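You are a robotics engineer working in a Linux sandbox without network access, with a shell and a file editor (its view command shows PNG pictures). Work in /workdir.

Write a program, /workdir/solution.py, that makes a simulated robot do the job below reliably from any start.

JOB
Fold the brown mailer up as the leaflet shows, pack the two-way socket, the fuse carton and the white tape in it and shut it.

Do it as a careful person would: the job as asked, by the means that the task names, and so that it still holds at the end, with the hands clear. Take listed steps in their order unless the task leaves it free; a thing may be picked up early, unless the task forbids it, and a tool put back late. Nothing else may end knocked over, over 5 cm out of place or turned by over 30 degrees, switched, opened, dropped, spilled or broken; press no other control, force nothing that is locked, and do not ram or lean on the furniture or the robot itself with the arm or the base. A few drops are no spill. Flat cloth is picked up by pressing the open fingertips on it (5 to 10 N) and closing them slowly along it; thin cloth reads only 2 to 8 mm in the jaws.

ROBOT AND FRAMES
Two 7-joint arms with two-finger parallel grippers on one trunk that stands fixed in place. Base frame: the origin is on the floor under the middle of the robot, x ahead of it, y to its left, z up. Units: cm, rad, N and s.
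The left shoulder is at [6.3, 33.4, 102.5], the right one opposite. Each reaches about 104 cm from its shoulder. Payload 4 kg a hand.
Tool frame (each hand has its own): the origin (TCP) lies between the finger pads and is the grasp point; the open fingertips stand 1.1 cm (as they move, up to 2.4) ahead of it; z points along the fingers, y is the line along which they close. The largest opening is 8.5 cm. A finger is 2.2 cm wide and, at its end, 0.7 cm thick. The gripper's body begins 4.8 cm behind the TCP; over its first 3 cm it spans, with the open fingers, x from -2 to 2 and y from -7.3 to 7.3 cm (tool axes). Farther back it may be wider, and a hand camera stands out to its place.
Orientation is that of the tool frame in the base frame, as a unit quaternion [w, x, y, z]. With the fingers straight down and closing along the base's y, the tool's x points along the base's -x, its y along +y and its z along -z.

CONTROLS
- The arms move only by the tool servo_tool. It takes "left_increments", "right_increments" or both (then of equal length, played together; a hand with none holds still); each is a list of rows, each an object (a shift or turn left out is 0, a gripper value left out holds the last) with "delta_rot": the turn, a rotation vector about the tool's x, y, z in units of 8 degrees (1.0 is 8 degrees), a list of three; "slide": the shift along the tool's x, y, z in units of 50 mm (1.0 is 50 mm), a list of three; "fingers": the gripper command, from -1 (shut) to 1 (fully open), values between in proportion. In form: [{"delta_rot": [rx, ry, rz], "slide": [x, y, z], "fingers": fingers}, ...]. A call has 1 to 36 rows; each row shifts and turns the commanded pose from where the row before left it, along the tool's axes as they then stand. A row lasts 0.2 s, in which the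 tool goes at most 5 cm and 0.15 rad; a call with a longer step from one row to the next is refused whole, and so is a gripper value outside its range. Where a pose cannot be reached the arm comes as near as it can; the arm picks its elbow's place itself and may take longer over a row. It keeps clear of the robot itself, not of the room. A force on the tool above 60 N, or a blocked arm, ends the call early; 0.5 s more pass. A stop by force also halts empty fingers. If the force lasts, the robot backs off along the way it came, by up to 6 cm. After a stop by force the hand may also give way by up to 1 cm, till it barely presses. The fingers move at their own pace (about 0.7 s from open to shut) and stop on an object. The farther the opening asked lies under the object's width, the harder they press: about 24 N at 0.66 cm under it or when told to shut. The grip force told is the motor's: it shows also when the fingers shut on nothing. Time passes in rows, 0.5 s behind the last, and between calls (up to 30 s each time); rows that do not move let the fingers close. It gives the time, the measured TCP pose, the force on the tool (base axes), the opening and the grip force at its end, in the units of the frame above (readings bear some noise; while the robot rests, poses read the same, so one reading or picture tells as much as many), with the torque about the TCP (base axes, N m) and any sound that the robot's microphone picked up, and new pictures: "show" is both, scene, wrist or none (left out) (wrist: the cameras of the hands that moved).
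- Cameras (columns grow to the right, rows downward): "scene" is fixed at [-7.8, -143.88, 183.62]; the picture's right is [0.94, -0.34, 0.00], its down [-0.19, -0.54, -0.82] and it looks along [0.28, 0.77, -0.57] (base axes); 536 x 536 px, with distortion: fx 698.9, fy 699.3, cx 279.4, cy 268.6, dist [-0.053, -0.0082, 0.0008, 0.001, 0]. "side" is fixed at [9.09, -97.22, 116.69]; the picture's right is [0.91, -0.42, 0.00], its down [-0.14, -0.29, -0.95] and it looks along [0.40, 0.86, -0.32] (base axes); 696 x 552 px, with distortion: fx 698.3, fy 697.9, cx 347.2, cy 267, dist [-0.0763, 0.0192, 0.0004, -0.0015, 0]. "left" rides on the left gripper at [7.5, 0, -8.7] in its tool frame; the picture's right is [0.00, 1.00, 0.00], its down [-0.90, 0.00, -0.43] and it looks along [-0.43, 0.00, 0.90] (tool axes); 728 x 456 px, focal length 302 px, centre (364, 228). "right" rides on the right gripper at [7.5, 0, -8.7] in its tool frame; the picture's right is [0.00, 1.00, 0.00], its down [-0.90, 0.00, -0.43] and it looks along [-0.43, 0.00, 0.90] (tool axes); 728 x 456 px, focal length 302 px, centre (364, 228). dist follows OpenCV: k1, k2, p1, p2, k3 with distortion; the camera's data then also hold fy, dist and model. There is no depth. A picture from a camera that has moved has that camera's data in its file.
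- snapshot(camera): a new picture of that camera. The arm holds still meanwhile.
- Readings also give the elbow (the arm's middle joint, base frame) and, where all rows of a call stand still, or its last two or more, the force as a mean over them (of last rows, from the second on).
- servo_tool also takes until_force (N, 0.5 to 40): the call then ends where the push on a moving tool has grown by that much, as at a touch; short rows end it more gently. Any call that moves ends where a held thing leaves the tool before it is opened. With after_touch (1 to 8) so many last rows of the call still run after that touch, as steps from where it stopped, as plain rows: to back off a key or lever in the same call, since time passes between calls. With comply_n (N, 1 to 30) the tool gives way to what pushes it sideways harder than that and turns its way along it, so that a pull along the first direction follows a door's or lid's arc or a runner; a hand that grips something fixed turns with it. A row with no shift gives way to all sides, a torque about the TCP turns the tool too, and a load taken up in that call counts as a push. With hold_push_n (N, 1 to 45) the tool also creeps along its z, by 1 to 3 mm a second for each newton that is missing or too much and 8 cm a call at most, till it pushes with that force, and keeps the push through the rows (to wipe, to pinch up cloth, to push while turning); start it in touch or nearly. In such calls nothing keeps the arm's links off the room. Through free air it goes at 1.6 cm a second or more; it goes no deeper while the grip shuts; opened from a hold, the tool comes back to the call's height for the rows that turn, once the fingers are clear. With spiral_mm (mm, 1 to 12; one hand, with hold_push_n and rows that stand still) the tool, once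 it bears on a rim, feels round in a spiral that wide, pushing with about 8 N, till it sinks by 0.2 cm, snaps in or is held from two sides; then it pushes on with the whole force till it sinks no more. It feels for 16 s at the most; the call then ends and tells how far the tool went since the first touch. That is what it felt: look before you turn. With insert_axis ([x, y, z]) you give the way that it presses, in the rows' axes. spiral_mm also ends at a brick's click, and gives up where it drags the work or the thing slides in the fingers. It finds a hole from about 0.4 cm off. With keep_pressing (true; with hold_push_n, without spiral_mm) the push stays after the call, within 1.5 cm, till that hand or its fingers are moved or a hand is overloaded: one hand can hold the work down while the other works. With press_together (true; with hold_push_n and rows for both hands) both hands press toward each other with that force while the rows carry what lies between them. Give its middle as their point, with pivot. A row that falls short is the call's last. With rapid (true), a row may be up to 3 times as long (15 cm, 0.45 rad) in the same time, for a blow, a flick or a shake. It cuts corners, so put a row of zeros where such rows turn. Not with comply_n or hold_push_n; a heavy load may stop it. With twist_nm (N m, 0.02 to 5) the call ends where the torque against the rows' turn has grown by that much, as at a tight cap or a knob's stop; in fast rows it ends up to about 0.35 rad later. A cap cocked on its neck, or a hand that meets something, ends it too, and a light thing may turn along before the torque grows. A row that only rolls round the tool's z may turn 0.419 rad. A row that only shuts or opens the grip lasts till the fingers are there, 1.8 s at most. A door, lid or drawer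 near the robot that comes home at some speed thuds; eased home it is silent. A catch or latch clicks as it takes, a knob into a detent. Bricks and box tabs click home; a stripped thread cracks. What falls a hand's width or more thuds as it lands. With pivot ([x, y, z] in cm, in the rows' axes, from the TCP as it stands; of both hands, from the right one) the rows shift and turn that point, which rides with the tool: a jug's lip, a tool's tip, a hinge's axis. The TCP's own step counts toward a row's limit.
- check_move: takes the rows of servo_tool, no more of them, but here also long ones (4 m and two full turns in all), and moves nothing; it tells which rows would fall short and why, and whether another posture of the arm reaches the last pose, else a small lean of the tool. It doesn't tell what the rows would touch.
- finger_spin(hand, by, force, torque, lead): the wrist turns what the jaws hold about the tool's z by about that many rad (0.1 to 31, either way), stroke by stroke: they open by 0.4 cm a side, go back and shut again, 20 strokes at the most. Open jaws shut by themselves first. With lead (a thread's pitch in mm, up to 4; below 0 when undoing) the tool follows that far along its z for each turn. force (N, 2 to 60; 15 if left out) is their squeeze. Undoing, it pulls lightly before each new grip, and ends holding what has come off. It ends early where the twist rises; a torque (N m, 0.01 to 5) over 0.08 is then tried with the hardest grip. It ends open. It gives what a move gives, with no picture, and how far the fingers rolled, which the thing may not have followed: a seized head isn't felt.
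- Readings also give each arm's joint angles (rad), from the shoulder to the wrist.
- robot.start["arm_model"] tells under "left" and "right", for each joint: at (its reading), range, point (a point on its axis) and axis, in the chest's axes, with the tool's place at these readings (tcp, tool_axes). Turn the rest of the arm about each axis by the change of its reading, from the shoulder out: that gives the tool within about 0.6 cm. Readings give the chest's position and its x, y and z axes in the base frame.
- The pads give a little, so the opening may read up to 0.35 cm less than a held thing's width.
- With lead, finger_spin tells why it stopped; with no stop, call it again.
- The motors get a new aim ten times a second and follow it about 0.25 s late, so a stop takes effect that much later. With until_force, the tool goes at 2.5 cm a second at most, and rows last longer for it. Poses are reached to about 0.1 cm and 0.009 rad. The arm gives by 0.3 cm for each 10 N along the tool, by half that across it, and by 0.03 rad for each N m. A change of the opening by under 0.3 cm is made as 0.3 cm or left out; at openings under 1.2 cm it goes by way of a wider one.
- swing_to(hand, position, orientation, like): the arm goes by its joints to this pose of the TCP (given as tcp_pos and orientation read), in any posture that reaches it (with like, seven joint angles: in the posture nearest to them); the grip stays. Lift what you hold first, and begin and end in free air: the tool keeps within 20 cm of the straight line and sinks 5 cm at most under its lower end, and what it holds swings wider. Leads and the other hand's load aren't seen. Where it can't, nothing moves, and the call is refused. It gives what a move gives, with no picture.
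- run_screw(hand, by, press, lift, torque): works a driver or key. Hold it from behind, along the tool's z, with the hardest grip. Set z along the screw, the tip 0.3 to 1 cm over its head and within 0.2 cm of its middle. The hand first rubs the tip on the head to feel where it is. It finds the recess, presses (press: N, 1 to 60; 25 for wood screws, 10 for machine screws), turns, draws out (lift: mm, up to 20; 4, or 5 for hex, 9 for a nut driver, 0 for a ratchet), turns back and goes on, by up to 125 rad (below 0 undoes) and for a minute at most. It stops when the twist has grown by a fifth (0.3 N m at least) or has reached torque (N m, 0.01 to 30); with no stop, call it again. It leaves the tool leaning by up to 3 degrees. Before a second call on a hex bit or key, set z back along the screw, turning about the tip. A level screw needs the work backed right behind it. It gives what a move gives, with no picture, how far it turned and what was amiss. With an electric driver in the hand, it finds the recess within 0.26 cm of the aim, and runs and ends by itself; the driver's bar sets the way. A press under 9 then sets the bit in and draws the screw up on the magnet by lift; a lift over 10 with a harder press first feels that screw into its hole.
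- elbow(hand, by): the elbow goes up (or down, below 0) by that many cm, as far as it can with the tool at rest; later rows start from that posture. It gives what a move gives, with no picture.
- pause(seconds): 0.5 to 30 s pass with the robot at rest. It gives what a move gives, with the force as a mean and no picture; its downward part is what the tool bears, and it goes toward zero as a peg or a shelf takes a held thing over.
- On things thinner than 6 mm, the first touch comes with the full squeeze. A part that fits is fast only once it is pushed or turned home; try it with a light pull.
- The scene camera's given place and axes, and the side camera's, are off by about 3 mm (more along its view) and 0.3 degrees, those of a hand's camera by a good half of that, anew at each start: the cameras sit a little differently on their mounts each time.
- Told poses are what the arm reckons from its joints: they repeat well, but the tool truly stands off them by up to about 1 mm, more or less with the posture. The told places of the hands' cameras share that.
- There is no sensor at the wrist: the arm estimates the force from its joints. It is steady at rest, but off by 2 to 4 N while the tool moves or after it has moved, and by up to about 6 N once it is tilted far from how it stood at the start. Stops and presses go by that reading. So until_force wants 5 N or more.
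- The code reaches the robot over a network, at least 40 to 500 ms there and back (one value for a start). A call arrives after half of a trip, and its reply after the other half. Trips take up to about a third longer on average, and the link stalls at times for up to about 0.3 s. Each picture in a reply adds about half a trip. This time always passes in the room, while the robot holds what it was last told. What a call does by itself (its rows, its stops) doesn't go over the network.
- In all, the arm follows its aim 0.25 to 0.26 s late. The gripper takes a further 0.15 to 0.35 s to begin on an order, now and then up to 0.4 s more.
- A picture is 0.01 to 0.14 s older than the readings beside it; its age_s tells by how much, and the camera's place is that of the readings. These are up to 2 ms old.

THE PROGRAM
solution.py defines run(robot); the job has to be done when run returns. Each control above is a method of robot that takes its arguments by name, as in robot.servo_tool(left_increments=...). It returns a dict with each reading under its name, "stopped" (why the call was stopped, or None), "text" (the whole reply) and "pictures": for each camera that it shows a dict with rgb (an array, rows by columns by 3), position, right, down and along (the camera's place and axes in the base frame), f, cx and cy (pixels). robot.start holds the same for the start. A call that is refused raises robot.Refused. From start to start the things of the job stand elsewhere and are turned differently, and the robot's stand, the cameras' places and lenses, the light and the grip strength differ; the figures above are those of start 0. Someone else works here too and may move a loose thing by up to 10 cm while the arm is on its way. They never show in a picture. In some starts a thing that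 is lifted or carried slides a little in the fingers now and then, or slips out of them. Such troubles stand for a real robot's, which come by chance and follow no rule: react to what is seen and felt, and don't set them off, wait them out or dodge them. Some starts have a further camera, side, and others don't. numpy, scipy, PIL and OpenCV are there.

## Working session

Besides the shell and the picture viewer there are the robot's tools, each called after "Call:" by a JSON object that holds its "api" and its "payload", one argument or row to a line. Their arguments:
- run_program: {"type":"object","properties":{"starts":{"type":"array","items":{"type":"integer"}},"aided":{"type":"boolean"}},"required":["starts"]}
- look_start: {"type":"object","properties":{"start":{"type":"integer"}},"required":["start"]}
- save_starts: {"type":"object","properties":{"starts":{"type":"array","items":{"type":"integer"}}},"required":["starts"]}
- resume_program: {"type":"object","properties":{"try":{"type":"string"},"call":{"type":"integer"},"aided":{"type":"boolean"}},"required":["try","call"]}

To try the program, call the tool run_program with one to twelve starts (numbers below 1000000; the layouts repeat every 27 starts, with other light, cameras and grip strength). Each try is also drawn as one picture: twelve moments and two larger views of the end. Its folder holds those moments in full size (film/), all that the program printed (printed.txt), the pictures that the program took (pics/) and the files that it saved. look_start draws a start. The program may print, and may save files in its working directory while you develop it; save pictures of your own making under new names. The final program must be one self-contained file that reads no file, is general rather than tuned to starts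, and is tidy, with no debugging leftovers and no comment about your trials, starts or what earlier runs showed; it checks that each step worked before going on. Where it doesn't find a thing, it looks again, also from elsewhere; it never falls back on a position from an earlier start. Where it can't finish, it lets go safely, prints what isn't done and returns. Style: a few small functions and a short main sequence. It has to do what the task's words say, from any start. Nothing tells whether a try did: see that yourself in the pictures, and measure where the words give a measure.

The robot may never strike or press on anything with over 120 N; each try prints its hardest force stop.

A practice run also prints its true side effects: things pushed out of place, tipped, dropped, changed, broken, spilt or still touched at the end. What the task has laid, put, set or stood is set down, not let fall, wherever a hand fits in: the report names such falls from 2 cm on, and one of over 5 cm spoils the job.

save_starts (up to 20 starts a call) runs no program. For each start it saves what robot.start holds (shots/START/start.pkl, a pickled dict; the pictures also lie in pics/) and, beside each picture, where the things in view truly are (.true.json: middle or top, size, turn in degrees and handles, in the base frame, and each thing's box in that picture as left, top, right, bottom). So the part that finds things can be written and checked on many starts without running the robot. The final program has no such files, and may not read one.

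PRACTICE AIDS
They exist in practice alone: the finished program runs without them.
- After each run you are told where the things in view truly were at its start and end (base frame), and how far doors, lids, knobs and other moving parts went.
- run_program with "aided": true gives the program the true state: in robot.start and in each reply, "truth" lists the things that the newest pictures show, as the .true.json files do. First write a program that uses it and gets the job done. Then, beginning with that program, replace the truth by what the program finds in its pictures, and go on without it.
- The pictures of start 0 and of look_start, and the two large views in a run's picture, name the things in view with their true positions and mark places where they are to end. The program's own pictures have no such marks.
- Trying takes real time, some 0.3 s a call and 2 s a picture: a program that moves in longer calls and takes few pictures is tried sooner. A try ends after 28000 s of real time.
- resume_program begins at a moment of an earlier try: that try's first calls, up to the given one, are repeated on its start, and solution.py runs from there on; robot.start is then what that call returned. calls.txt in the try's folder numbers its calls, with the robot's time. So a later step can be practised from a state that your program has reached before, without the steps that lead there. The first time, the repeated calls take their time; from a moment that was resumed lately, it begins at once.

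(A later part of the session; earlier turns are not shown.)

```bash
cd /workdir; cat dev/p4_fold.py
```

```text
# ---------------------------------------------------------------- folding

def jaw(u, v, z, lean, heading, opening):
    """The pose that puts the inner tip edge of one finger (the one at heading - 90) on a point."""
    p = pose(u, v, z, lean, heading, opening)
    p[:3] -= opening / 2 * axes_of(p)[:, 1]
    return p


def aimed(back, closing, heading_near):
    """Lean and heading of a hand whose body lies toward `back` and which closes about along `closing`."""
    z = -vec(*back) / np.linalg.norm(back)
    y = vec(*closing) - z * (z @ closing)
    y /= np.linalg.norm(y)
    p = pose_of(np.zeros(3), np.c_[np.cross(y, z), y, z], heading_near, 0)
    return p[3:5], p[5]


def arc(first, last, step=8):
    return np.linspace(first, last, int(np.ceil(abs(last - first) / step)) + 1)


FIRM_GIVE = 0.48


def prise_up(job, side, crease, out, width, overlap, angle):
    """Lifts a flat panel's edge by the friction of a pad pushed against it, and feels where the blank lies."""
    def pad(reach, z):
        return jaw(*(vec(*crease) + way * reach), z - 0.05, way * (3.5 + 2 * min(z, 5.5)), out + 90, 8.5)

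    def push_to(reach):
        if not job.go(side, shifted(pad(reach, 0), dz=-0.2), step=0.4, until_force=32):
            raise Failed("something is in the finger's way")
        return job.arms.lag(side) @ outward
    way = vec(cos(out), sin(out))
    outward = job.box.points((side * way[0], way[1], 0)) - job.box.origin
    job.go(side, shifted(pad(width + 1.2, 0), dz=8), shifted(pad(width + 1.2, 0), dz=0.8))
    push_to(width + 1.2)
    for deeper in (0, 0.25, 0.5, 0.75, 1):
        give = push_to(width - overlap - deeper)
        print('prise', deeper, f'{give:.2f}', job.arms.reading(side, "force") @ outward)  #dev
        if give > FIRM_GIVE:
            job.shift_box((max(give - overlap, 0) - deeper) * outward)
            break
    holder = job.arms.measured(-side)
    job.go(side, *[pad(width * cos(a) - overlap, width * sin(a)) for a in arc(0, angle, 5)], step=0.3)
    job.wait(3)
    job.go(side, pad(width * cos(angle) + 0.3, width * sin(angle)), pad(width + 1.2, width * sin(angle)), step=0.6)
    print('prised', f'{(job.arms.measured(-side) - holder)[:3] @ outward:.2f}', state())  #dev
    if give > FIRM_GIVE:
        job.shift_box((min(give - overlap, 0) + (job.arms.measured(-side) - holder)[:3] @ outward) * outward)


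def fold_front(job):
    """Bends the front wall far over, so that it springs back to upright."""
    def pad(a, r=5.2):
        return jaw(7.5, -WALL_V - r * cos(a) - 0.15 * sin(a), 0.15 + r * sin(a) - 0.15 * cos(a), (0, -22), 0, 3)
    job.park(-1, 90, 8.5)
    job.park(1, 0, 8.5)
    job.hold(-1, pose(1.6, 3, 0, (0, 22), 90, 8.5), depth=1.3)
    if job.angle("front") < 55:
        prise_up(job, 1, (2.6, -WALL_V), -90, 6.3, 1.15, 33)
    else:
        job.go(1, shifted(pad(12, 7.6), dz=8))
    Dbg.angles["front"] = 12  #dev
    job.go(1, pad(12, 7.6), pad(3, 7.4))
    job.go(1, pad(3, 6), pad(12, 5.6), pad(26, 5.5), pad(42, 5.3), *map(pad, arc(50, 130)), step=0.7)
    job.go(1, *map(pad, arc(130, 158)), step=0.2)
    Dbg.angles["front"] = 147  #dev
    job.wait(10)
    job.go(1, *map(pad, arc(158, 80)), step=1)
    Dbg.angles["front"] = 89  #dev
    job.go(1, shifted(pad(80), dz=4), pose(20, -2, 12, heading=45, opening=8.5))
    job.let_go(-1)


def raise_back(job):
    """Gets a finger under the lid, by way of its wing, and swings lid and back wall up."""
    def under(u, z, lean=58):
        return jaw(u, 18.6, z, (lean, 0), 90, 8.5)

    def carrying(a, u=8.6):
        rise, way = (np.interp(a, (12, 50, 90, 130), y) for y in ((14, 20, 30, 32), (90, 65, 85, 105)))
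        lean, heading = aimed((cos(rise), sin(rise) * cos(way), sin(rise) * sin(way)), (0, sin(a), -cos(a)), 90 + a)
        return jaw(u, WALL_V + 12.6 * cos(a), 12.6 * sin(a), lean, heading, 8.5)
    job.hold(1, pose(6, 18.7, 0, (4, 0), 270), depth=1.4)
    prise_up(job, -1, (WING_U, 18.7), 0, 5.5, 0.65, 34)
    Dbg.angles["wing", -1] = 13  #dev
    job.let_go(1, 10)
    job.hold(1, pose(2, 0.5, 0, (0, -16), 270, 8.5), depth=1.1)
    job.go(-1, under(16, 4), under(15.2, 1))
    job.go(-1, under(15.2, 0.65), under(13.2, 0.65), under(12, 1.5, 63), carrying(11.5, 10.5), carrying(12), step=0.5)
    job.go(-1, *map(carrying, arc(12, 99)), step=1.2)
    Dbg.angles.update(back=97, lid=6)  #dev
    job.wait(8)
    job.go(-1, *map(carrying, arc(99, 46)), step=1.5)
    Dbg.angles.update(back=55, lid=0)  #dev
    job.go(-1, carrying(46, 18))
    job.let_go(1, 10)


def fold_back(job):
    """Bends the back wall far over, so that it springs back to upright."""
    def behind(a, u=7):
        r = np.interp(a, (60, 100), (9.5, 5.7))
        back = [np.interp(a, (50, 90, 140), y) for y in ((0.84, 0.8, 0.45), (0.44, 0.2, 0), (0.32, 0.56, 0.9))]
        normal = vec(0, sin(a), -cos(a))
        lean, heading = aimed(back, np.cross(vec(0, sin(min(a, 100)), -cos(min(a, 100))), back), 90)
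        axes = axes_of(pose(0, 0, 0, lean, heading))
        gap = 0.15 + 1.1 * abs(axes[:, 0] @ normal) + 0.62 * abs(axes[:, 1] @ normal)
        return pose(*(vec(u, WALL_V + r * cos(a), 0.15 + r * sin(a)) + gap * normal), lean, heading)
    job.park(-1, 90, 8.5)
    job.park(1, 240)
    if job.angle("back") < 48:
        raise_back(job)
    job.hold(1, pose(18.5, 0, 0, (12, 0), 0, 8.5), depth=1.3, via=[pose(18, -4, 12, (12, 0), 180, 8.5)])
    job.go(-1, behind(45, 20), behind(45, 16))
    job.go(-1, behind(45), *map(behind, arc(52, 130)), step=0.8)
    job.go(-1, *map(behind, arc(130, 160)), step=0.2)
    Dbg.angles.update(back=149, lid=0)  #dev
    job.wait(10)
    job.go(-1, *map(behind, arc(160, 78)), step=1)
    Dbg.angles.update(back=88, lid=0)  #dev
    job.go(-1, behind(78, 22))
    job.let_go(1, 10)


def on_lid(lid, u, along, inward):
    """A point given along the lid and inward from it."""
    return vec(u, WALL_V - along * sin(lid) - inward * cos(lid), HINGE_Z + along * cos(lid) - inward * sin(lid))


def lid_pose(lid, tip, back, closing, heading_near, opening):
    hinge = on_lid(lid, 0, 0, 0)
    lean, heading = aimed(on_lid(lid, *back) - hinge, on_lid(lid, *closing) - hinge, heading_near)
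    return pose(*on_lid(lid, *tip), lean, heading, opening)


def nudge_front(job):
    """Pushes the front wall back in, which folding its ears has spread."""
    def against(gap):
        return pose(7.8, -WALL_V - 1.35 - gap, 4.6, (70, 7), 96)
    job.go(-1, shifted(against(2), dx=10), against(2))
    job.go(-1, against(-0.3), against(2), step=0.4)
    job.go(-1, shifted(against(2), dx=14))


def lean_lid(job):
    """Straightens the wing that was lifted and leans the lid back, out of the way of the side walls."""
    def wing(k, opening=0, out=0):
        a = -22 * k
        way = vec(cos(a), 0, sin(a))
        back = way * sin(50) + vec(0, cos(50), 0)
        return lid_pose(-36 * k, vec(WING_U, 7, 0) + 3 * way + out * back, back, (sin(a), 0, -cos(a)), 180 - a, opening)
    job.go(-1, shifted(wing(0, 5, 7), dx=6), wing(0, 5, 7))
    job.go(-1, wing(0, 5), wing(0), wing(0), step=2)
    job.go(-1, *map(wing, np.linspace(0, 1, 6)), step=0.4)
    job.wait(6)
    job.go(-1, *map(wing, np.linspace(1, 0.5, 4)), shifted(wing(0.5), dy=-0.6), step=0.5)
    Dbg.angles.update({("wing", -1): -6, "lid": -15})  #dev
    job.go(-1, wing(0.4, 3), wing(0.4, 3, 7), shifted(wing(0.4, 3, 7), dx=6), step=2)


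def hold_base(job, side):
    """One hand presses on the base between the walls, the other stands ready beside the box."""
    job.park(side, 240, 4)
    job.park(-side, 90)
    job.hold(side, pose(2, -0.7, 0, (0, 0), 270, 4), depth=1.0, via=[pose(2, -2, 12, (0, 0), 270, 4)])


def fold_ears(job, side):
    """Sweeps both ears of one side round with the side of the shut fingers."""
    def beside(end, a):
        r, gap = np.interp(a, (0, 30), (4.35, 3.8)), 0.15 + 1.1 * abs(cos(a)) + 0.31 * abs(sin(a))
        way = np.interp(a, (40, 110), (0, -18)) if end > 0 else np.interp(a, (0, 60), (14, 0))
        return pose(EAR_U + r * cos(a) + gap * sin(a), end * (WALL_V - r * sin(a) + gap * cos(a)), 2.8,
                    (63 * cos(way), 63 * sin(way)), 90 + way)
    hold_base(job, -side)
    for end, name in ((1, "back ear"), (-1, "front ear")):
        if job.angle((name, side)) > 90 - SLACK:
            continue
        start = shifted(beside(end, 0), -1, 4.2 * end, 0.8)
        job.go(side, shifted(start, dx=9, dz=5), shifted(start, dx=2, dz=2))
        job.go(side, start, *[beside(end, a) for a in arc(0, 155)], step=0.8)
        Dbg.angles[name, side] = 150  #dev
        job.wait(10)
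        job.go(side, *[beside(end, a) for a in arc(155, 75)], step=1)
        Dbg.angles[name, side] = 89  #dev
        job.go(side, shifted(beside(end, 75), dx=8, dz=3))
    job.let_go(-side, 12)


def square_up(job):
    """Makes way for the side walls."""
    hold_base(job, 1)
    nudge_front(job)
    lean_lid(job)
    job.let_go(1, 12)


def on_side(opening, z=3.1):
    """The pose that pinches a side wall from above."""
    return pose(9.5 - max(opening - 1, 0) / 2, -0.2, z, (0, -28), 270, opening)


ABOVE_SIDE = pose(9.5, -2, 10, (0, -10), 270, 3)


def roll_side(job, side):
    """Raises the outer wall, rolls the inner wall over it and pinches the two."""
    def finger(u, z, lean, heading=180, opening=0):
        return jaw(u, -0.8, z, (lean, 0), min(heading, 270 - 0.4 * lean), opening)

    def raising(a):
        return finger(SIDE_U + 10.9 * cos(a), 10.9 * sin(a), np.interp(a, (8, 80), (50, 30)),
                      np.interp(a, (20, 75), (180, 270)), np.interp(a, (70, 100), (0, 5.4)))

    def rolling(a):
        lean = np.interp(a, (65, 110, 150), (26, 16, 0))
        gap = 0.15 + 0.65 * max(cos(a + lean), 0)
        u, z = 9.7 - 4.5 * sin(a) + gap * cos(a), 7.1 + 4.5 * cos(a) + gap * sin(a)
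        return finger(u, z, lean, 270, (np.interp(a, (65, 90), (11.2, 10.0)) - u) / cos(lean))
    job.park(side, 180)
    job.go(side, finger(25.5, 4, 25), finger(24.6, 0.55, 25))
    job.go(side, finger(23.3, 0.55, 25), finger(22.4, 1.2, 40), *map(raising, arc(8, 100)), step=1)
    Dbg.angles.update({("outer", side): 80, ("top", side): 10, ("inner", side): 48})  #dev
    job.go(side, *map(rolling, arc(65, 150)), step=0.5)
    Dbg.angles.update({("outer", side): 90, ("top", side): 55, ("inner", side): 125})  #dev
    job.go(side, on_side(2.4), on_side(0.7), on_side(0.7), step=0.5)
    print('pinch', job.arms.reading(side, "width"), state())  #dev
    if not 0.88 < job.arms.reading(side, "width") < 2.3 and not Dbg.dry:
        raise Failed("the side wall did not roll over")


def press_top(job, side):
    job.hold(side, pose(9.25, -0.5, HEIGHT, (0, 0), 270), depth=1.3)
    job.wait(5)
    print('pressed', state())  #dev
    job.let_go(side, 5)


def fold_side(job, side):
    """One hand rolls a side wall up, the other presses its tabs home."""
    def pressing(u, z):
        return pose(-u, 2.8, z, (57, -13), 257)
    job.park(side, 90, 8.5)
    job.park(-side, 240)
    job.hold(-side, pose(3.1, -0.8, 0, (0, 0), 270), depth=1.2, via=[pose(3.1, -2, 12, (0, 0), 270)])
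    if job.angle(("outer", side)) < 35:
        prise_up(job, side, (16.5, -0.3), 0, 6.45, 1.15, 56)
    Dbg.angles.update({("top", side): 2, ("inner", side): 26})  #dev
    roll_side(job, side)
    job.let_go(-side, 10)
    job.go(-side, pressing(2, 11))
    job.arms.clicks = 0
    for u in (9.7, 9.3, 10.0):
        job.go(-side, pressing(u, 8.2))
        job.both({side: [on_side(0.7, 2.5)], -side: [pressing(u, 5.7)]}, step=0.12)
        job.wait(2)
        Dbg.angles.update({("top", side): 90, ("inner", side): 90})  #dev
        job.go(-side, pressing(u, 8.2))
        if job.arms.clicks:
            break
    job.go(-side, pressing(2, 11), pose(3, -2, 12, (20, 0), 255))
    job.park(-side, None)
    job.go(side, on_side(0.7), shifted(on_side(1), opening=3), shifted(on_side(1), opening=3), ABOVE_SIDE)
    if not job.arms.clicks and not Dbg.dry:
        raise Failed("the tabs did not click")
    press_top(job, side)


BOX_X = 53


def place_box(job):
    """Slides the box, by its left wall, to where both hands get round it."""
    job.park(-1, 240, 3)
    job.go(-1, shifted(ABOVE_SIDE, dz=2), ABOVE_SIDE, shifted(on_side(1), opening=3))
    job.go(-1, on_side(0.7), on_side(0.7), step=0.2)
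    job.box = Frame(BOX_X, np.clip(job.box.origin[1], -1, 1), TABLE, -90)
    job.go(-1, on_side(0.7), step=0.6)
    job.go(-1, shifted(on_side(1), opening=3), shifted(on_side(1), opening=3), ABOVE_SIDE)
    press_top(job, -1)
```

```bash
cd /workdir; cat dev/xtab.py dev/xa.py; cat dev/p1_motion.py
```

```text
def tabstate(job,side,tag):
    h=HANDS[side]; a=[Dbg.T[h+n]['now'] for n in(' outer wall',' wall top',' inner wall')]
    print('TAB',tag,a,round(sum(a)-270,1),'w',job.arms.reading(side,'width'),'F',job.arms.reading(side,'force'),job.arms.reading(-side,'force'),'clicks',job.arms.clicks,state().split(' l')[0])
def fold_side(job, side):
    def pressing(u, z):
        return pose(-u, 2.8, z, (57, -13), 257)
    job.park(side, 90, 8.5)
    job.park(-side, 240)
    job.hold(-side, pose(3.1, -0.8, 0, (0, 0), 270), depth=1.2, via=[pose(3.1, -2, 12, (0, 0), 270)])
    if job.angle(("outer", side)) < 35:
        prise_up(job, side, (16.5, -0.3), 0, 6.45, 1.15, 56)
    roll_side(job, side)
    job.let_go(-side, 10)
    job.go(-side, pressing(2, 11))
    job.arms.clicks = 0
    job.go(-side, pressing(9.7, 8.2))
    job.both({side: [on_side(0.7, 2.5)], -side: [pressing(9.7, 5.7)]}, step=0.12)
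    job.wait(2)
    experiment(job,side,pressing)
    raise SystemExit
STEPS[6]=(*STEPS[6][:2],fold_side,*STEPS[6][3:])
def experiment(job,side,pressing):
    tabstate(job,side,'pressed')
    for o in (1.2,1.6):
        job.go(side,*[on_side(o,2.5)]*5); tabstate(job,side,f'open {o}')
    job.go(-side,pressing(9.7,6.9),step=0.12); tabstate(job,side,'eased')
    job.go(-side,pressing(9.7,5.7),step=0.12); tabstate(job,side,'again')
import re
from contextlib import contextmanager, suppress

import cv2
import numpy as np
from scipy.spatial.transform import Rotation as Rot

HANDS = {1: "right", -1: "left"}
FINGERS_DOWN = np.diag([1.0, -1.0, -1.0])
TABLE, FREE_AIR = 72.0, 80.5


class Failed(Exception):
    """A step that could not be done."""


def vec(*values):
    return np.array(values, float)


def sin(degrees):
    return np.sin(np.radians(degrees))


def cos(degrees):
    return np.cos(np.radians(degrees))


def wrap(degrees, period=360.0):
    return (degrees + period / 2) % period - period / 2


def turn2(degrees):
    return np.array([[cos(degrees), -sin(degrees)], [sin(degrees), cos(degrees)]])


def turn3(axis, degrees):
    return Rot.from_rotvec(np.radians(degrees) * np.asarray(axis, float)).as_matrix()


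# ---------------------------------------------------------------- hand poses
# A pose is [x, y, z, lean x, lean y, heading, opening]: the point between the
# fingertips, how far the hand leans from upright (degrees), the side that its
# camera is on (degrees) and the opening.

def pose(x, y, z, lean=(0, 0), heading=90, opening=0):
    return vec(x, y, z, *lean, heading, opening)


def shifted(p, dx=0, dy=0, dz=0, opening=None):
    return vec(p[0] + dx, p[1] + dy, p[2] + dz, *p[3:6], p[6] if opening is None else opening)


def tip_ahead(opening):
    """How far the fingertips stand ahead of the TCP."""
    return 2.4 - 5.7 * (cos(6) - np.sqrt(1 - (max(opening, 0) / 11.4 - sin(6)) ** 2))


def axes_of(p):
    return turn3((-p[4], p[3], 0), 1) @ turn3((0, 0, 1), p[5]) @ FINGERS_DOWN


def tool_of(p):
    axes = axes_of(p)
    return p[:3] - axes[:, 2] * tip_ahead(p[6]), axes


def pose_of(tip, axes, heading_near, opening):
    back = -axes[:, 2]
    lean = back[:2] / max(np.hypot(*back[:2]), 1e-9) * np.degrees(np.arccos(min(back[2], 1.0)))
    x = turn3((-lean[1], lean[0], 0), -1) @ axes[:, 0]
    heading = heading_near + wrap(np.degrees(np.arctan2(x[1], x[0])) - heading_near)
    return vec(*tip, *lean, heading, opening)


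def read_tool(reply, side):
    w, x, y, z = reply[HANDS[side] + "_orientation"]
    return vec(*reply[HANDS[side] + "_tcp_pos"]), Rot.from_quat([x, y, z, w]).as_matrix()


class Frame:
    """A level frame on the table. Poses are written for the right hand and mirrored for the left."""

    def __init__(self, x, y, z, yaw):
        self.origin, self.yaw = vec(x, y, z), yaw

    def points(self, local):
        return np.asarray(local, float) @ turn3((0, 0, 1), self.yaw).T + self.origin

    def local(self, points):
        return (np.asarray(points, float) - self.origin) @ turn3((0, 0, 1), self.yaw)

    def place(self, side, p):
        heading = p[5] if side > 0 else 180 - p[5]
        lean = turn2(self.yaw) @ (side * p[3], p[4])
        return vec(*self.points((side * p[0], p[1], p[2])), *lean, heading + self.yaw, p[6])

    def unplace(self, side, p):
        (u, v, z), lean, heading = self.local(p[:3]), turn2(-self.yaw) @ p[3:5], p[5] - self.yaw
        return vec(side * u, v, z, side * lean[0], lean[1], heading if side > 0 else 180 - heading, p[6])


class Kinematics:
    """One arm's joints, to choose postures and to know what it reaches."""

    def __init__(self, start, side):
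        model, chest = start["arm_model"][HANDS[side]], vec(*start["chest position"])
        self.at, self.limits = vec(*model["at"]), np.array(model["range"])
        self.points, self.axes = np.array(model["point"]) + chest, np.array(model["axis"])
        self.tcp, self.tool = vec(*model["tcp"]) + chest, read_tool(start, side)[1]

    def forward(self, q):
        turn, shift, points, axes = np.eye(3), np.zeros(3), [], []
        steps = Rot.from_rotvec(self.axes * (q - self.at)[:, None]).as_matrix()
        for point, axis, step in zip(self.points, self.axes, steps):
            points.append(turn @ point + shift)
            axes.append(turn @ axis)
            shift, turn = shift + turn @ (point - step @ point), turn @ step
        return turn @ self.tcp + shift, turn @ self.tool, np.array(points), np.array(axes)

    def solve(self, p):
        """Joint angles with the elbow up for a pose, or None if it is out of reach."""
        tcp, tool = tool_of(p)
        bearing = np.arctan2(*(tcp - self.points[0])[1::-1])
        rest = vec(-bearing, 0.6, 0, 1.5, 0, 1.1, 0)
        q = rest + vec(0, 0, 0, 0, 0, 0, np.clip(np.radians(p[5]) - bearing, -3, 3) * self.roll_sign())
        for i in range(60):
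            at, axes_now, points, axes = self.forward(q)
            error = np.r_[(tcp - at) / 30, Rot.from_matrix(tool @ axes_now.T).as_rotvec()]
            jacobian = np.vstack([np.cross(axes, at - points).T / 30, axes.T])
            inverse = jacobian.T @ np.linalg.inv(jacobian @ jacobian.T + 1e-3 * np.eye(6))
            step = inverse @ error
            if i < 45:
                step += (np.eye(7) - inverse @ jacobian) @ ((rest - q) * vec(0, 0.3, 0.3, 0, 0.1, 0.15, 0))
            q = np.clip(q + step * min(1, 0.4 / max(np.abs(step).max(), 1e-9)), *self.limits.T)
        return q if np.linalg.norm(error) < 0.01 else None

    def roll_sign(self):
        return -np.sign(self.axes[6] @ self.tool[:, 2])


class Arms:
    """Moves the hands through lists of poses and keeps track of what they were told."""

    def __init__(self, robot):
        self.robot, self.reply, self.clicks = robot, robot.start, 0
        self.kinematics = {side: Kinematics(robot.start, side) for side in HANDS}
        self.told = {side: pose(0, 0, 0, heading=0, opening=8.5) for side in HANDS}
        for side in HANDS:
            self.told[side] = self.measured(side)

    def note(self, reply):
        self.reply = reply
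        self.clicks += str(reply.get("heard")).count("click")

    def reading(self, side, name):
        return np.array(self.reply[f"{HANDS[side]}_{name}"])

    def measured(self, side, turn=0):
        """A hand's pose, its heading within half a turn of the told one plus the given turn."""
        tcp, axes = read_tool(self.reply, side)
        heading, opening = self.told[side][5:]
        return pose_of(tcp + axes[:, 2] * tip_ahead(opening), axes, heading + turn, opening)

    def lag(self, side):
        """How far the hand is from where it was told to be."""
        return (self.measured(side) - self.told[side])[:3]

    def from_shoulder(self, side, point):
        """The distance and the bearing of a point."""
        x, y = vec(*point[:2]) - self.kinematics[side].points[1][:2]
        return np.hypot(x, y), np.degrees(np.arctan2(y, x))

    def swing(self, side, p):
        """Goes by the joints to a pose in free air, in a posture with the elbow up."""
        p = shifted(p, opening=self.told[side][6])
        like = self.kinematics[side].solve(p)
        if like is None:
            raise Failed("a pose is out of reach")
        tcp, axes = tool_of(p)
        self.reply = self.robot.swing_to(hand=HANDS[side], position=tcp.tolist(), like=like.tolist(),
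                                         orientation=np.roll(Rot.from_matrix(axes).as_quat(), 1).tolist())
        self.told[side] = p

    def settle(self):
        """Brings the elbows, which wander in the course of the work, back up and apart."""
        for side in HANDS:
            with suppress(Failed, self.robot.Refused):
                self.swing(side, self.told[side])

    def unflip(self, side):
        """Brings a wrist that has gone over to its mirrored posture back: straightened, it turns in place."""
        if self.reading(side, "joint angles")[5] > 0:
            return
        start = self.told[side]
        for _ in range(3):
            straighter = self.reading(side, "joint angles") * vec(1, 1, 1, 1, 1, 0.4, 1)
            axes = self.kinematics[side].forward(straighter)[1]
            self.go(side, pose_of((50, start[1], start[2] + 8), axes, *start[5:]))
        self.swing(side, self.told[side])
        self.go(side, start)

    def steps(self, ways, step):
        """Cuts the ways, which have equally many poses, into steps that one row can make."""
        now = {side: self.told[side] for side in ways}
        for leg in zip(*ways.values()):
            goal = dict(zip(ways, leg))
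            count = 1
            for side in ways:
                change = goal[side] - now[side]
                angle = np.hypot(*change[3:5]) + abs(change[5])
                length = np.linalg.norm(change[:3]) + 0.04 * np.hypot(*change[3:5]) + 0.2 * abs(change[6])
                count = max(count, int(np.ceil(max(length / step, angle / 8, abs(change[6]) / 2) - 1e-6)))
            for i in range(1, count + 1):
                yield {side: now[side] + (goal[side] - now[side]) * i / count for side in ways}
            now = goal

    def move(self, ways, step=4.0, carrying=False, **options):
        """Runs {side: poses}. False if a wanted touch or the loss of what is carried ended it early."""
        steps = list(self.steps(ways, step))
        for first in range(0, len(steps), 36):
            rows, before = {HANDS[side] + "_increments": [] for side in ways}, dict(self.told)
            for poses in steps[first:first + 36]:
                for side, p in poses.items():
                    rows[HANDS[side] + "_increments"].append(row(self.told[side], p))
                    self.told[side] = p
            self.note(self.robot.servo_tool(**rows, **options))
            stop = self.reply["stopped"]
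            if not stop and "out of reach" not in self.reply["text"]:
                for side in ways:
                    if self.told[side][2] > FREE_AIR:
                        self.told[side][:3] += 0.4 * self.lag(side)
                continue
            wanted = self.told
            self.told = {side: self.measured(side, (before[side][5] - wanted[side][5]) / 2) for side in HANDS}
            slipped = re.search(r"row (\d+) \((\w+).*left the tool", stop or "")
            if slipped and slipped[2] not in [HANDS[side] for side in ways]:
                raise Failed("the mailer slid away under the hand that held it down")
            if slipped and not carrying:
                rest = [{**wanted, **poses} for poses in steps[first + int(slipped[1]):] or steps[-1:]]
                return self.move({side: [poses[side] for poses in rest] for side in HANDS}, step, **options)
            if slipped:
                print("Trouble: an item slipped out of the fingers")
            if slipped or "as much as was asked" in str(stop):
                return False
            raise Failed(stop or "a pose is out of reach")
        return True

    def go(self, side, *poses, **options):
        return self.move({side: poses}, **options)


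def row(old, new):
    (tcp, axes), (next_tcp, next_axes) = tool_of(old), tool_of(new)
    return {"slide": (axes.T @ (next_tcp - tcp) / 5).tolist(),
            "delta_rot": (Rot.from_matrix(axes.T @ next_axes).as_rotvec(degrees=True) / 8).tolist(),
            "fingers": float(np.clip(new[6] / 4.25 - 1, -1, 1))}
```

```bash
cd /workdir; cat dev/p3b_job.py dev/p7_main.py dev/p2_model.py; cat runs/085_start1093/log.txt | tail -20; cat dev/side.py
```

```text
# ---------------------------------------------------------------- acting and checking

SLACK, LID_SLACK, SPREADS = 20, 7, (24, 16, 32)


class Job:
    """The hands, the items, the mailer's frame and the angles at which its creases were last seen."""

    def __init__(self, robot):
        self.robot, self.arms = robot, Arms(robot)
        self.box, self.room, self.inside, self.items, self.angles, self.held = None, None, None, {}, {}, {}

    def angle(self, name):
        return self.angles.get(name, 0)

    def walled(self):
        return self.angle(("outer", -1)) > 70

    def shift_box(self, by):
        self.box = Frame(*(self.box.origin + by), self.box.yaw)

    def go(self, side, *poses, **options):
        return self.arms.go(side, *[self.box.place(side, p) for p in poses], **options)

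    def both(self, ways, **options):
        return self.arms.move({side: [self.box.place(side, p) for p in way] for side, way in ways.items()}, **options)

    def view(self, side):
        picture = self.robot.snapshot(camera=HANDS[side])["pictures"][HANDS[side]]
        return View(picture, self.arms.reading(side, "width"))

    def look(self):
        """Pictures of the mailer from both sides."""
        eyes = [pose(17, v, 30, (35, 0), 0) for v in (-3, 5)] if self.walled() else [pose(21, 0, 28, (18, 0), 0)]
        way, views = [pose(27, -3, 20, heading=0)], []
        for side in HANDS:
            self.park(side, None)
        for eye in eyes:
            self.both({side: [eye] if views else [*way, eye] for side in HANDS})
            views += [self.view(side) for side in HANDS]
        self.arms.settle()
        self.both({side: way for side in HANDS})
        return views

    def wait(self, seconds):
        self.arms.note(self.robot.pause(seconds=seconds))

    def hold(self, side, p, depth=1.6, via=()):
        """Presses the card onto the table, without a sideways push."""
        touch = shifted(p, dz=CARD + 1.1 * sin(np.hypot(*p[3:5])))
        self.go(side, *via, shifted(touch, dz=8), shifted(touch, dz=0.8))
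        self.held[side] = touch
        self.go(side, shifted(touch, dz=-depth), step=0.6)
        push = self.arms.reading(side, "force")
        self.arms.go(side, shifted(self.arms.told[side], *0.06 * push[:2]))

    def let_go(self, side, height=8):
        touch = self.held.pop(side)
        touch[6] = min(1.2 * touch[6], 8.5)
        self.go(side, touch, shifted(touch, dz=1.5), shifted(touch, dz=height))

    def park(self, side, heading, opening=0):
        """Takes a hand out beside the box, where it has room to turn."""
        now = self.box.unplace(side, self.arms.told[side])
        self.go(side, pose(27, max(now[1], -3), max(now[2], 10), now[3:5] * (0.5, 0), min(now[5], 245), now[6]),
                pose(27, -3, 12, (0, 0), np.clip(now[5], 150, 240), opening))
        self.arms.unflip(side)
        if heading is not None:
            self.go(side, pose(27, -3, 12, (0, 0), heading, opening))


def stand_by(job):
    job.arms.move({side: [pose(38, -46 * side, 104, heading=0)] for side in HANDS})
    job.arms.settle()


def survey(job, spread):
    """Pictures of the whole workplace."""
    views = []
    for x, lean in ((48, 0), (55, -28)):
        job.arms.move({side: [pose(x, -spread * side, 110, (lean, 0), 0)] for side in HANDS})
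        views += [job.view(side) for side in HANDS]
    stand_by(job)
    return views


def set_down(job, side, p, gap=1.0):
    """Lowers what is held until it stands, and lets go of it. False if it was lost on the way."""
    arms = job.arms
    width = float(arms.reading(side, "width"))
    if not arms.go(side, shifted(p, dz=-0.1), step=0.4, carrying=True, until_force=7):
        p = arms.told[side]
    kept = "left the tool" not in str(arms.reply["stopped"])
    arms.go(side, *[shifted(p, opening=min(width + gap, 8.5))] * 5)
    arms.go(side, shifted(arms.told[side], dz=4), step=1.5)
    return kept


def clear_hands(job):
    """Sets down or lets go of whatever the hands have, and draws them back."""
    for side in HANDS:
        now, width = job.arms.told[side], float(job.arms.reading(side, "width"))
        with suppress(Failed, job.robot.Refused):
            if side in job.held:
                job.let_go(side)
            elif now[6] == 0 and width > 2:
                set_down(job, side, vec(*now[:2], TABLE + 0.8, *now[3:]))
            else:
                now = shifted(now, opening=min(width + 1.5, 8.5) if width > 0.15 else 0)
                job.arms.go(side, now, now, now, shifted(now, *(-6 * axes_of(now)[:, 2] + (0, 0, 3))), step=1.5)


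@contextmanager
def trying(job):
    """Ends a step that goes wrong with the hands clear, so that it can be looked at and tried again."""
    try:
        yield
    except (Failed, job.robot.Refused) as trouble:
        print("Trouble:", trouble)
        clear_hands(job)


def find_mailer(job, wanted):
    """The mailer's frame and the angles of its creases, seen from close by or else from high up."""
    def fitted(guess):
        frame, seen = fit_mailer(views, job.box, guess, [*{"lid": 0, **wanted}])
        return *cover(views, frame, seen), frame, seen
    hoped = {**job.angles, **wanted}
    lids = job.angle("lid"), hoped.get("lid", 0)
    for look in (job.look, lambda: survey(job, SPREADS[0])):
        views = look()
        fit = fitted(hoped)
        score, area, frame, seen = fit if bent(fit[3], wanted) else max(fit, fitted(job.angles), key=lambda f: f[0])
        report(job, frame, seen, wanted, score / area, bent(seen, wanted))  #dev
        if score > (0.6 if job.walled() else 0.8) * area and min(lids) - 35 < seen["lid"] < max(lids) + 35:
            return frame, seen
    raise Failed("the mailer does not lie as it should")


def bent(seen, wanted):
    return all(seen[name] > angle - (LID_SLACK if name == "lid" else SLACK)
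               for name, angle in wanted.items() if angle > 45)


def stands_as(job, wanted):
    """Looks at the mailer and notes where it is. True if its folds stand at the wanted angles."""
    frame, seen = find_mailer(job, wanted)
    if not job.walled() or np.linalg.norm(frame.origin - job.box.origin) > 0.7 or abs(frame.yaw - job.box.yaw) > 2.5:
        job.box = frame
    Dbg.box = job.box  #dev
    job.angles = {**job.angles, **wanted} if bent(seen, wanted) else seen
    return bent(seen, wanted)


def fold(job, action, wanted, *side):
    """Does a step until it is seen to be done. One that was cut short is always given a second go."""
    for attempt in range(3):
        finished = False
        with trying(job):
            action(job, *side)
            finished = True
        if stands_as(job, wanted) and (finished or attempt):
            return
        print("Trouble: a fold is not as it should be")
    raise Failed("the card does not stay as it should")


# ---------------------------------------------------------------- the job

def ears(name, angle):
    return {(name, side): angle for side in HANDS}


def side_wall(side):
    return {(name, side): 90 for name in ("outer", "top", "inner")}


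STEPS = [
    ("lay the blank out", lay_out),
    ("fold the front wall", fold, fold_front, {"front": 89, **ears("front ear", -20)}),
    ("fold the back wall", fold, fold_back, {"back": 89, ("wing", -1): 14, **ears("back ear", -22)}),
    ("fold the right ears", fold, fold_ears, {"front": 82, ("front ear", 1): 88, ("back ear", 1): 88}, 1),
    ("fold the left ears", fold, fold_ears, {"front": 80, ("front ear", -1): 88, ("back ear", -1): 88}, -1),
    ("square the walls up", fold, square_up, {"front": 89, ("wing", -1): -4, "lid": -12}),
    ("fold the right wall", fold, fold_side, side_wall(1), 1),
    ("fold the left wall", fold, fold_side, side_wall(-1), -1),
    ("place the box", fold, place_box, {}),
    *[(f"pack the {name}", pack, name) for name in SIZES],
    ("fold the tuck flap", fold, fold_tuck, {"tuck": 63, "lid": 0}),
    ("fold the right wing", fold, fold_wing, {("wing", 1): 88}, 1),
    ("fold the left wing", fold, fold_wing, {("wing", -1): 88}, -1),
    ("shut the lid", fold, shut_lid, {"lid": 90, "tuck": 90}),
    ("draw the hands back", stand_by)]


def run(robot):
    job = Job(robot)
    begin(job)  #dev
    for done, (_, step, *arguments) in enumerate(STEPS):
        try:
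            step(job, *arguments)
        except Exception as trouble:
            clear_hands(job)
            print(f"Stopped: {trouble}. Not done: {', '.join(name for name, *_ in STEPS[done:])}.")
            return
    print("The mailer is folded, packed and shut.")


# ---------------------------------------------------------------- the blank
# Its frame has u to the right and v toward the lid, from the middle of the base.

CARD = 0.3
WALL_V, SIDE_U, EAR_U, WING_U = 5.65, 9.83, 9.48, 8.7
LID_V, TUCK_V, HEIGHT = 11.97, 22.93, 6.31
LID, HINGE_Z = TUCK_V - LID_V, HEIGHT + CARD / 2


def mirrored(half):
    return half + [(-u, v) for u, v in half[::-1]]


def make_panels():
    """name: (parent, a point on its crease, the way out from the crease, outline when flat)"""
    notch = [(1.1 * sin(a), -11.95 + 1.1 * cos(a)) for a in (15, 50, 90)]
    panels = {
        "base": (None, None, None, mirrored([(SIDE_U, -WALL_V), (SIDE_U, WALL_V)])),
        "front": ("base", (0, -WALL_V), (0, -1), mirrored(notch + [(9.55, -11.95), (9.55, -WALL_V)])),
        "back": ("base", (0, WALL_V), (0, 1), mirrored([(9.55, WALL_V), (9.55, LID_V)])),
        "lid": ("back", (0, LID_V), (0, 1), mirrored([(8.8, LID_V), (8.8, TUCK_V)])),
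        "tuck": ("lid", (0, TUCK_V), (0, 1), mirrored([(8.3, TUCK_V), (8.3, 26.7), (7.7, 28.1), (6.3, 28.7)]))}
    ear = [(EAR_U, 5.95), (14.75, 5.95), (14.75, 10.2), (12.3, 11.6), (EAR_U, 11.7)]
    inner = [(16.81, 5.4), (22.95, 5.1), (22.95, 3.9), (23.2, 3.7), (23.2, 2.2), (22.95, 2.0)]
    for s in HANDS:
        for name, parent, crease, outline in [
                ("front ear", "front", EAR_U, [(u, -v) for u, v in ear]),
                ("back ear", "back", EAR_U, ear),
                ("wing", "lid", WING_U, [(8.7, 12.25), (11, 13), (13, 15.2), (14.2, 17), (14.2, 20.45), (8.7, 22.4)]),
                ("outer", "base", SIDE_U, [(SIDE_U, -5.8), (16.14, -5.8), (16.14, 5.8), (SIDE_U, 5.8)]),
                ("top", ("outer", s), 16.14, [(16.14, -5.8), (16.81, -5.8), (16.81, 5.8), (16.14, 5.8)]),
                ("inner", ("top", s), 16.81, inner + [(u, -v) for u, v in inner[::-1]])]:
            panels[name, s] = (parent, (s * crease, 0), (s, 0), [(s * u, v) for u, v in outline])
    return panels


PANELS = make_panels()


def folded(name, angles, points=None, z=CARD / 2):
    """Where points of a panel (by default its outline) are, with the creases at these angles."""
    points = np.asarray(PANELS[name][3] if points is None else points, float)
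    points = np.concatenate([points[..., :2], np.full(points.shape[:-1] + (1,), z)], -1)
    while name != "base":
        parent, crease, (du, dv), _ = PANELS[name]
        pivot = vec(*crease, CARD / 2)
        points = (points - pivot) @ turn3((dv, -du, 0), angles.get(name, 0)).T + pivot
        name = parent
    return points
TAB open 1.2 [89.9, 69.3, 109.5] -1.3 w 1.25 F [ 0.9 -2.5  1.2] [ 3.   6.5 19.1] clicks 0 M(-0.2,0.2) y-1 tilt1 bw=88 fw=91
TAB open 1.6 [89.9, 69.3, 109.5] -1.3 w 1.68 F [ 3.  -1.4  0.8] [ 3.1  5.9 19. ] clicks 0 M(-0.2,0.2) y-1 tilt1 bw=88 fw=91
TAB eased [89.9, 68.4, 102.7] -9.0 w 1.65 F [ 2.1 -0.3  0.5] [5.2 0.4 4. ] clicks 0 M(-0.3,0.1) y-1 bw=88 fw=91
TAB again [89.2, 73.4, 90.3] -17.1 w 2.6 F [ 2.5 -0.8 -0.7] [ 2.6  5.1 21.1] clicks 0 M(-0.3,0.1) y-1 tilt1 bw=87 fw=91
"""side.py RUN side(r/l) : true angles, poses and forces through fold_side"""
import sys,re; sys.path.insert(0,'/workdir/dev')
from data import *
import numpy as np
run,h=sys.argv[1],{'r':'right','l':'left'}[sys.argv[2]]; o={'right':'left','left':'right'}[h]; s=1 if h=='right' else -1
R=replies(run); T={}; out=[]; on=False
for i,r in enumerate(R):
    for t in r.get('truth',[]): T[t['name'].replace('brown mailer ','')]=t
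    if h+'_tcp_pos' not in r or 'brown mailer' not in T or h+' outer wall' not in T: continue
    if T[h+' outer wall']['now']>60 and not on: on=i
    if on and i<on+int(sys.argv[3]):
        m=T['brown mailer']; y=np.radians(m['yaw']); A=np.array([[np.cos(y),np.sin(y),0],[-np.sin(y),np.cos(y),0],[0,0,1]])*[[s],[1],[1]]
        if i==on: c=np.r_[m['centre'][:2],72]; A0=A
        f=lambda v:'('+','.join(f'{x:.1f}' for x in v)+')'; g=lambda v:'('+','.join(f'{x:.0f}' for x in v)+')'
        a=lambda n:f"{T[n]['now']:.0f}"
        print(i,'o/t/i',a(h+' outer wall'),a(h+' wall top'),a(h+' inner wall'),'fe/be',a(h+' front ear'),a(h+' back ear'),'f/b',a('front wall'),a('back wall'),'M',f(A0@(np.array(m['centre'])-c)),m['tilt'] or '','|',f(A0@(r[h+'_tcp_pos']-c)),g(A0@r[h+'_force']),f"w{r[h+'_width']:.2f}",'|',f(A0@(r[o+'_tcp_pos']-c)),g(A0@r[o+'_force']),r.get('heard') or '')
```

```bash
cd /workdir; grep -n "TAB" runs/085_start1093/printed.txt; python3 dev/side.py 084_start1093 r 14; python3 dev/side.py 084_start1094 r 14; cat dev/dbg.py dev/d5.py | head -120
```

```text
264 o/t/i 84 8 36 fe/be 90 89 f/b 92 87 M (0.0,0.0,0.1)  | (11.2,-1.3,11.3) (1,1,1) w5.47 | (-2.9,-0.8,2.6) (-3,1,25) 
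265 o/t/i 90 12 137 fe/be 90 90 f/b 92 87 M (0.0,0.0,0.1)  | (8.6,-0.7,5.8) (0,1,2) w2.65 | (-2.9,-0.8,2.6) (-3,1,24) 
266 o/t/i 90 34 132 fe/be 90 90 f/b 92 87 M (0.0,0.0,0.1)  | (9.1,-1.3,5.4) (-6,-0,1) w1.73 | (-2.9,-0.7,2.6) (-3,1,24) 
267 o/t/i 90 51 124 fe/be 90 90 f/b 91 88 M (0.1,-0.1,0.1)  | (9.5,-1.2,5.3) (2,2,4) w1.12 | (-3.2,-0.8,12.7) (0,2,1) 
268 o/t/i 90 56 122 fe/be 90 90 f/b 91 88 M (-0.0,-0.1,0.1)  | (9.5,-1.3,5.2) (1,1,2) w1.00 | (-0.1,2.5,12.2) (-2,3,-0) 
269 o/t/i 90 58 121 fe/be 90 90 f/b 91 88 M (0.0,0.0,0.1)  | (9.4,-1.2,5.2) (1,1,1) w0.95 | (7.7,2.4,9.5) (-3,2,0) 
270 o/t/i 90 68 112 fe/be 90 90 f/b 91 88 M (0.0,0.1,0.3) 1 | (9.5,-1.2,5.0) (4,0,10) w0.95 | (7.8,2.4,8.3) (-7,1,20) 
271 o/t/i 90 69 111 fe/be 90 90 f/b 91 88 M (0.0,0.1,0.3) 1 | (9.5,-1.1,4.9) (4,1,10) w0.95 | (7.8,2.4,8.2) (-7,2,20) 
272 o/t/i 90 69 111 fe/be 90 90 f/b 91 88 M (0.0,0.1,0.1)  | (9.5,-1.1,4.9) (2,0,9) w0.93 | (7.7,2.3,9.5) (-1,5,-0) 
273 o/t/i 90 69 111 fe/be 90 90 f/b 91 88 M (0.0,0.1,0.1)  | (9.5,-1.1,4.9) (2,0,8) w0.93 | (7.3,2.4,9.6) (-1,3,1) 
274 o/t/i 90 69 111 fe/be 90 90 f/b 91 88 M (0.0,0.1,0.2)  | (9.5,-1.1,4.9) (2,1,7) w0.93 | (7.5,2.4,8.3) (-3,2,23) 
275 o/t/i 90 70 110 fe/be 90 90 f/b 91 88 M (0.0,0.1,0.2)  | (9.5,-1.1,4.9) (2,1,7) w0.93 | (7.5,2.4,8.3) (-3,2,22) 
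276 o/t/i 90 69 111 fe/be 90 90 f/b 91 88 M (0.0,0.1,0.1)  | (9.4,-1.1,4.9) (2,1,8) w0.93 | (7.3,2.3,9.5) (-4,4,-1) 
277 o/t/i 90 69 111 fe/be 90 90 f/b 91 88 M (0.0,0.1,0.1)  | (9.4,-1.1,4.9) (2,1,8) w0.93 | (7.9,2.4,9.5) (-3,2,0) 
241 o/t/i 83 9 39 fe/be 90 89 f/b 91 87 M (0.0,0.0,0.1)  | (11.2,-1.3,11.2) (1,-1,-0) w5.40 | (-2.9,-0.7,2.7) (-0,1,22) 
242 o/t/i 90 8 140 fe/be 90 90 f/b 91 87 M (0.0,0.0,0.1)  | (8.5,-0.8,5.8) (-0,-1,2) w2.62 | (-2.9,-0.7,2.7) (-0,1,23) 
243 o/t/i 90 38 130 fe/be 90 90 f/b 91 87 M (-0.0,0.1,0.1)  | (9.1,-1.4,5.4) (-4,-3,3) w1.56 | (-2.9,-0.7,2.7) (-0,1,23) 
244 o/t/i 90 51 124 fe/be 90 90 f/b 91 87 M (0.0,0.0,0.2)  | (9.4,-1.2,5.3) (0,-0,2) w1.10 | (-3.2,-0.8,12.8) (-1,2,-1) 
245 o/t/i 90 58 121 fe/be 90 90 f/b 91 87 M (-0.1,0.1,0.2)  | (9.4,-1.3,5.3) (-0,-1,1) w0.95 | (-0.2,2.4,12.2) (-1,1,1) 
246 o/t/i 90 59 120 fe/be 90 90 f/b 91 87 M (-0.1,0.2,0.2)  | (9.4,-1.3,5.3) (0,-1,1) w0.91 | (7.6,2.3,9.5) (-1,2,0) 
247 o/t/i 90 80 100 fe/be 90 90 f/b 91 88 M (-0.1,0.2,0.2) 1 | (9.5,-1.2,5.0) (3,-4,10) w0.95 | (7.6,2.4,8.2) (-4,-3,23) click, click
248 o/t/i 90 80 100 fe/be 90 90 f/b 91 88 M (-0.1,0.2,0.2) 1 | (9.5,-1.2,5.0) (3,-4,10) w0.95 | (7.7,2.4,8.2) (-4,-3,23) 
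249 o/t/i 90 80 100 fe/be 90 90 f/b 91 88 M (-0.1,0.2,0.1)  | (9.4,-1.2,5.0) (2,-4,10) w0.95 | (7.5,2.3,9.5) (2,2,-1) 
250 o/t/i 90 80 100 fe/be 90 90 f/b 91 88 M (-0.1,0.2,0.1)  | (9.4,-1.2,5.0) (2,-4,11) w0.95 | (-3.9,-2.0,14.3) (-1,1,-1) 
251 o/t/i 90 80 100 fe/be 90 90 f/b 91 88 M (-0.1,0.2,0.1)  | (9.4,-1.2,5.0) (1,-2,10) w0.95 | (-27.2,-3.1,14.5) (-0,4,2) 
252 o/t/i 90 79 100 fe/be 90 90 f/b 91 88 M (-0.1,0.2,0.1)  | (9.3,-2.3,12.2) (0,-1,1) w2.96 | (-27.2,-3.1,14.5) (-1,4,1) 
253 o/t/i 90 79 100 fe/be 90 90 f/b 91 88 M (-0.1,0.2,0.1)  | (9.2,-0.4,9.8) (-0,-1,0) w0.00 | (-27.2,-3.1,14.5) (-2,4,1) 
254 o/t/i 90 92 88 fe/be 90 90 f/b 91 88 M (-0.1,0.2,0.1)  | (9.0,-0.4,9.0) (4,-5,28) w0.00 | (-27.2,-3.1,14.5) (-2,4,1) 

# ---- development only
np.set_printoptions(precision=2,suppress=True,linewidth=200)
class Dbg:
    T={}; last=set(); fresh=set(); box=None; quiet=False; angles={}; dry=False; tag=''
def note(r):
    if 'truth' in r:
        Dbg.fresh=set()
        for t in r['truth']:
            n=t['name'].replace('brown mailer ',''); Dbg.T[n]=t; Dbg.fresh.add(n)
def true_box():
    m=Dbg.T['brown mailer']; yaw=m['yaw']
    return Frame(*m['centre'][:2],72.0,yaw)
ABBR={'lid':'lid','tuck flap':'tuck','left lid wing':'lwing','right lid wing':'rwing'}
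def state():
    if not Dbg.T: return ''
    m=Dbg.T['brown mailer']; b=Dbg.box or true_box()
    o=[f"{ABBR.get(n,''.join(w[0] for w in n.split()))}={t['now']:.0f}" for n,t in sorted(Dbg.T.items()) if 'now' in t and n in Dbg.fresh and abs(t['now'])>1.5]
    c=b.local(m['centre'])
    return f"M({c[0]:.1f},{c[1]:.1f}) y{wrap(m['yaw']-b.yaw):.0f}"+(f" tilt{m['tilt']}" if m['tilt'] else '')+' '+' '.join(o)
_move=Arms.move
def dmove(self,ways,step=4.0,tag='',**k):
    Dbg.tag=tag; ok=_move(self,ways,step,**k); note(self.reply)
    R=turn3((0,0,1),(Dbg.box.yaw if Dbg.box else -90))
    if not ok: print('  !!',[l[:220] for l in self.reply['text'].split('\n') if 'out of reach' in l or 'stopped' in l])
    snd=[l for l in self.reply['text'].split('\n') if 'sound' in l or 'click' in l or 'thud' in l]
    st=state(); new=[w for w in st.split() if w not in Dbg.last]; Dbg.last={w for w in Dbg.last if w.split('=')[0].split('(')[0].rstrip('-0123456789') not in [x.split('=')[0].split('(')[0].rstrip('-0123456789') for x in new]}|set(new)
    big=max(np.linalg.norm(self.reading(s,'force')) for s in ways)>5
    if (not Dbg.quiet and (new or big)) or tag or snd:
        o=[]
        for s in ways:
            e=(self.measured(s)[:3]-ways[s][-1][:3])@R; F=self.reading(s,'force')@R
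            o.append(f"{HANDS[s][0]} e({e[0]:.2f},{e[1]:.2f},{e[2]:.2f}) F({F[0]:.0f},{F[1]:.0f},{F[2]:.0f})"+(f" w{float(self.reading(s,'width')):.2f}" if ways[s][-1][6]<8.4 and float(self.reading(s,'width'))>0.05 else ''))
        print(f"#{Dbg.n}",tag,*o,*new,*snd)
    return ok
Arms.move=dmove
def snap(arms,*cams):
    for c in cams:
        r=arms.robot.snapshot(camera=c); note(r)
    print('snap',state())
def joints(arms): print('q',arms.reading(-1,'joint angles'),arms.reading(1,'joint angles'))
import pickle,os
class Replay:
    def __init__(s,robot):
        s.r=robot; s.Refused=robot.Refused; s.log=[]; s.old=[]; s.f=open('replies.pkl','wb')
        if RESUME:
            f=open(f'/workdir/runs/{RESUME[0]}/replies.pkl','rb')
            s.old=[pickle.load(f) for _ in range(RESUME[1]+1)]
            s.start=s.old.pop(0); Dbg.mute=True
        else: s.start=robot.start
        s.n=0; s.keep(s.start)
    def keep(s,r): pickle.dump(r,s.f); s.f.flush()
    def __getattr__(s,name):
        def call(**k):
            s.n+=1
            if s.old: r=s.old.pop(0)
            else:
                Dbg.mute=False
                try: r=getattr(s.r,name)(**k)
                except s.Refused as e: r={'refused':str(e)}
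            s.keep(r); Dbg.n=s.n
            if 'refused' in r: raise s.Refused(r['refused'])
            note(r)
            return r
        return call
Dbg.mute=False; Dbg.n=0
_print=print
def print(*a,**k):
    if not Dbg.mute:
        with open('log.txt','a') as f: _print(*a,file=f)
        if str(a[0]).startswith(('Trouble','Stopped','The mailer')): _print(*a)

def assume(**a):
    for k,v in a.items():
        k=k.replace('_',' '); Dbg.angles[(k[2:],1 if k[0]=='r' else -1) if k[1]==' ' else k]=v

# ---- dev tracing
def trace(name,fmt):
    f=globals()[name]
    def g(*a,**k):
        try: r=f(*a,**k)
        except Failed as e: print(f'#{Dbg.n}',name,'FAILED',e); raise
        try: print(f'#{Dbg.n}',name,fmt(r,*a,**k))
        except Exception as e: print(name,'fmt',e)
        return r
    globals()[name]=g
def fr(f): return 'None' if f is None else f'({f.origin[0]:.1f},{f.origin[1]:.1f},{f.yaw:.0f})'
def err(f,name):
    if name not in Dbg.T or f is None: return ''
    t=Dbg.T[name]; return f" e({f.origin[0]-t['centre'][0]:.2f},{f.origin[1]-t['centre'][1]:.2f},{0 if name==TAPE else wrap(f.yaw-t['yaw'],180):.1f})"
trace('read_scene',lambda r,job:fr(r[0].blank)+err(r[0].blank,'brown mailer')+f' edge {r[0].near_edge:.0f} '+' '.join(n[:4]+fr(i) for n,i in r[0].items.items()))
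trace('pick',lambda r,job,side,name,*a,**k:f'{HANDS[side]} {name} {r} w={float(job.arms.reading(side,"width")):.2f}')
trace('find_spot',lambda r,*a:f'{r[0]} {r[1].round()}')
trace('slide_blank',lambda r,job,way:fr(way[0])+fr(way[-1])+fr(job.box))
trace('look_for',lambda r,job,side,name:f'{name} {job.box.local(r.origin)[:2]} {r.yaw:.0f}'+err(r,name))
trace('put_in',lambda r,*a:f'{r}')
def short(n): return n if isinstance(n,str) else 'rl'[n[1]<0]+''.join(w[0] for w in n[0].split())
def report(job,frame,seen,wanted,c,good):
    print(f'#{Dbg.n} LOOK','ok' if good else 'BAD',*[f'{short(n)}:{seen[n]:.0f}' for n in {'lid':0,**wanted}],f'{c:.2f} fit',err(frame,'brown mailer') or fr(frame),'box',err(job.box,'brown mailer') or fr(job.box),state())
    Dbg.box=job.box; Dbg.angles.update(wanted)
def begin(job):
    Dbg.quiet=True; Dbg.job=job
    if Dbg.dry: go_dry()
def go_dry():
    global find_item,fit_mailer,cover,offset_in_hand,lies_well
    Job.view=lambda s,side,**k:s.robot.snapshot(camera='x')
    def lay(job):
        job.arms.move({s:[pose(*job.arms.told[s][:2],110,heading=job.arms.told[s][5])] for s in HANDS})
        for s in sorted(HANDS,key=lambda s:abs(job.arms.told[s][1])): job.arms.swing(s,pose(48,-24*s,110,heading=0))
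        stand_by(job); job.box=Dbg.box=Frame(float(os.environ.get('X',44)),0,72,-90); job.room=WORKPLACE.x*0+20
        job.items={SOCKET:Frame(*eval(os.environ.get('S','67,-23,72,100'))),CARTON:Frame(*eval(os.environ.get('C','50,-35,72,-60'))),TAPE:Frame(*eval(os.environ.get('T','70,37,72,0')))}
    STEPS[0]=('lay',lay)
    find_item=lambda v,n,*a,**k:Dbg.job.items[n]
    offset_in_hand=lambda *a:0
    lies_well=lambda *a:True
    fit_mailer=lambda v,f,a,free:(f,{'lid':0,**a})
    cover=lambda *a:(1,1)
```

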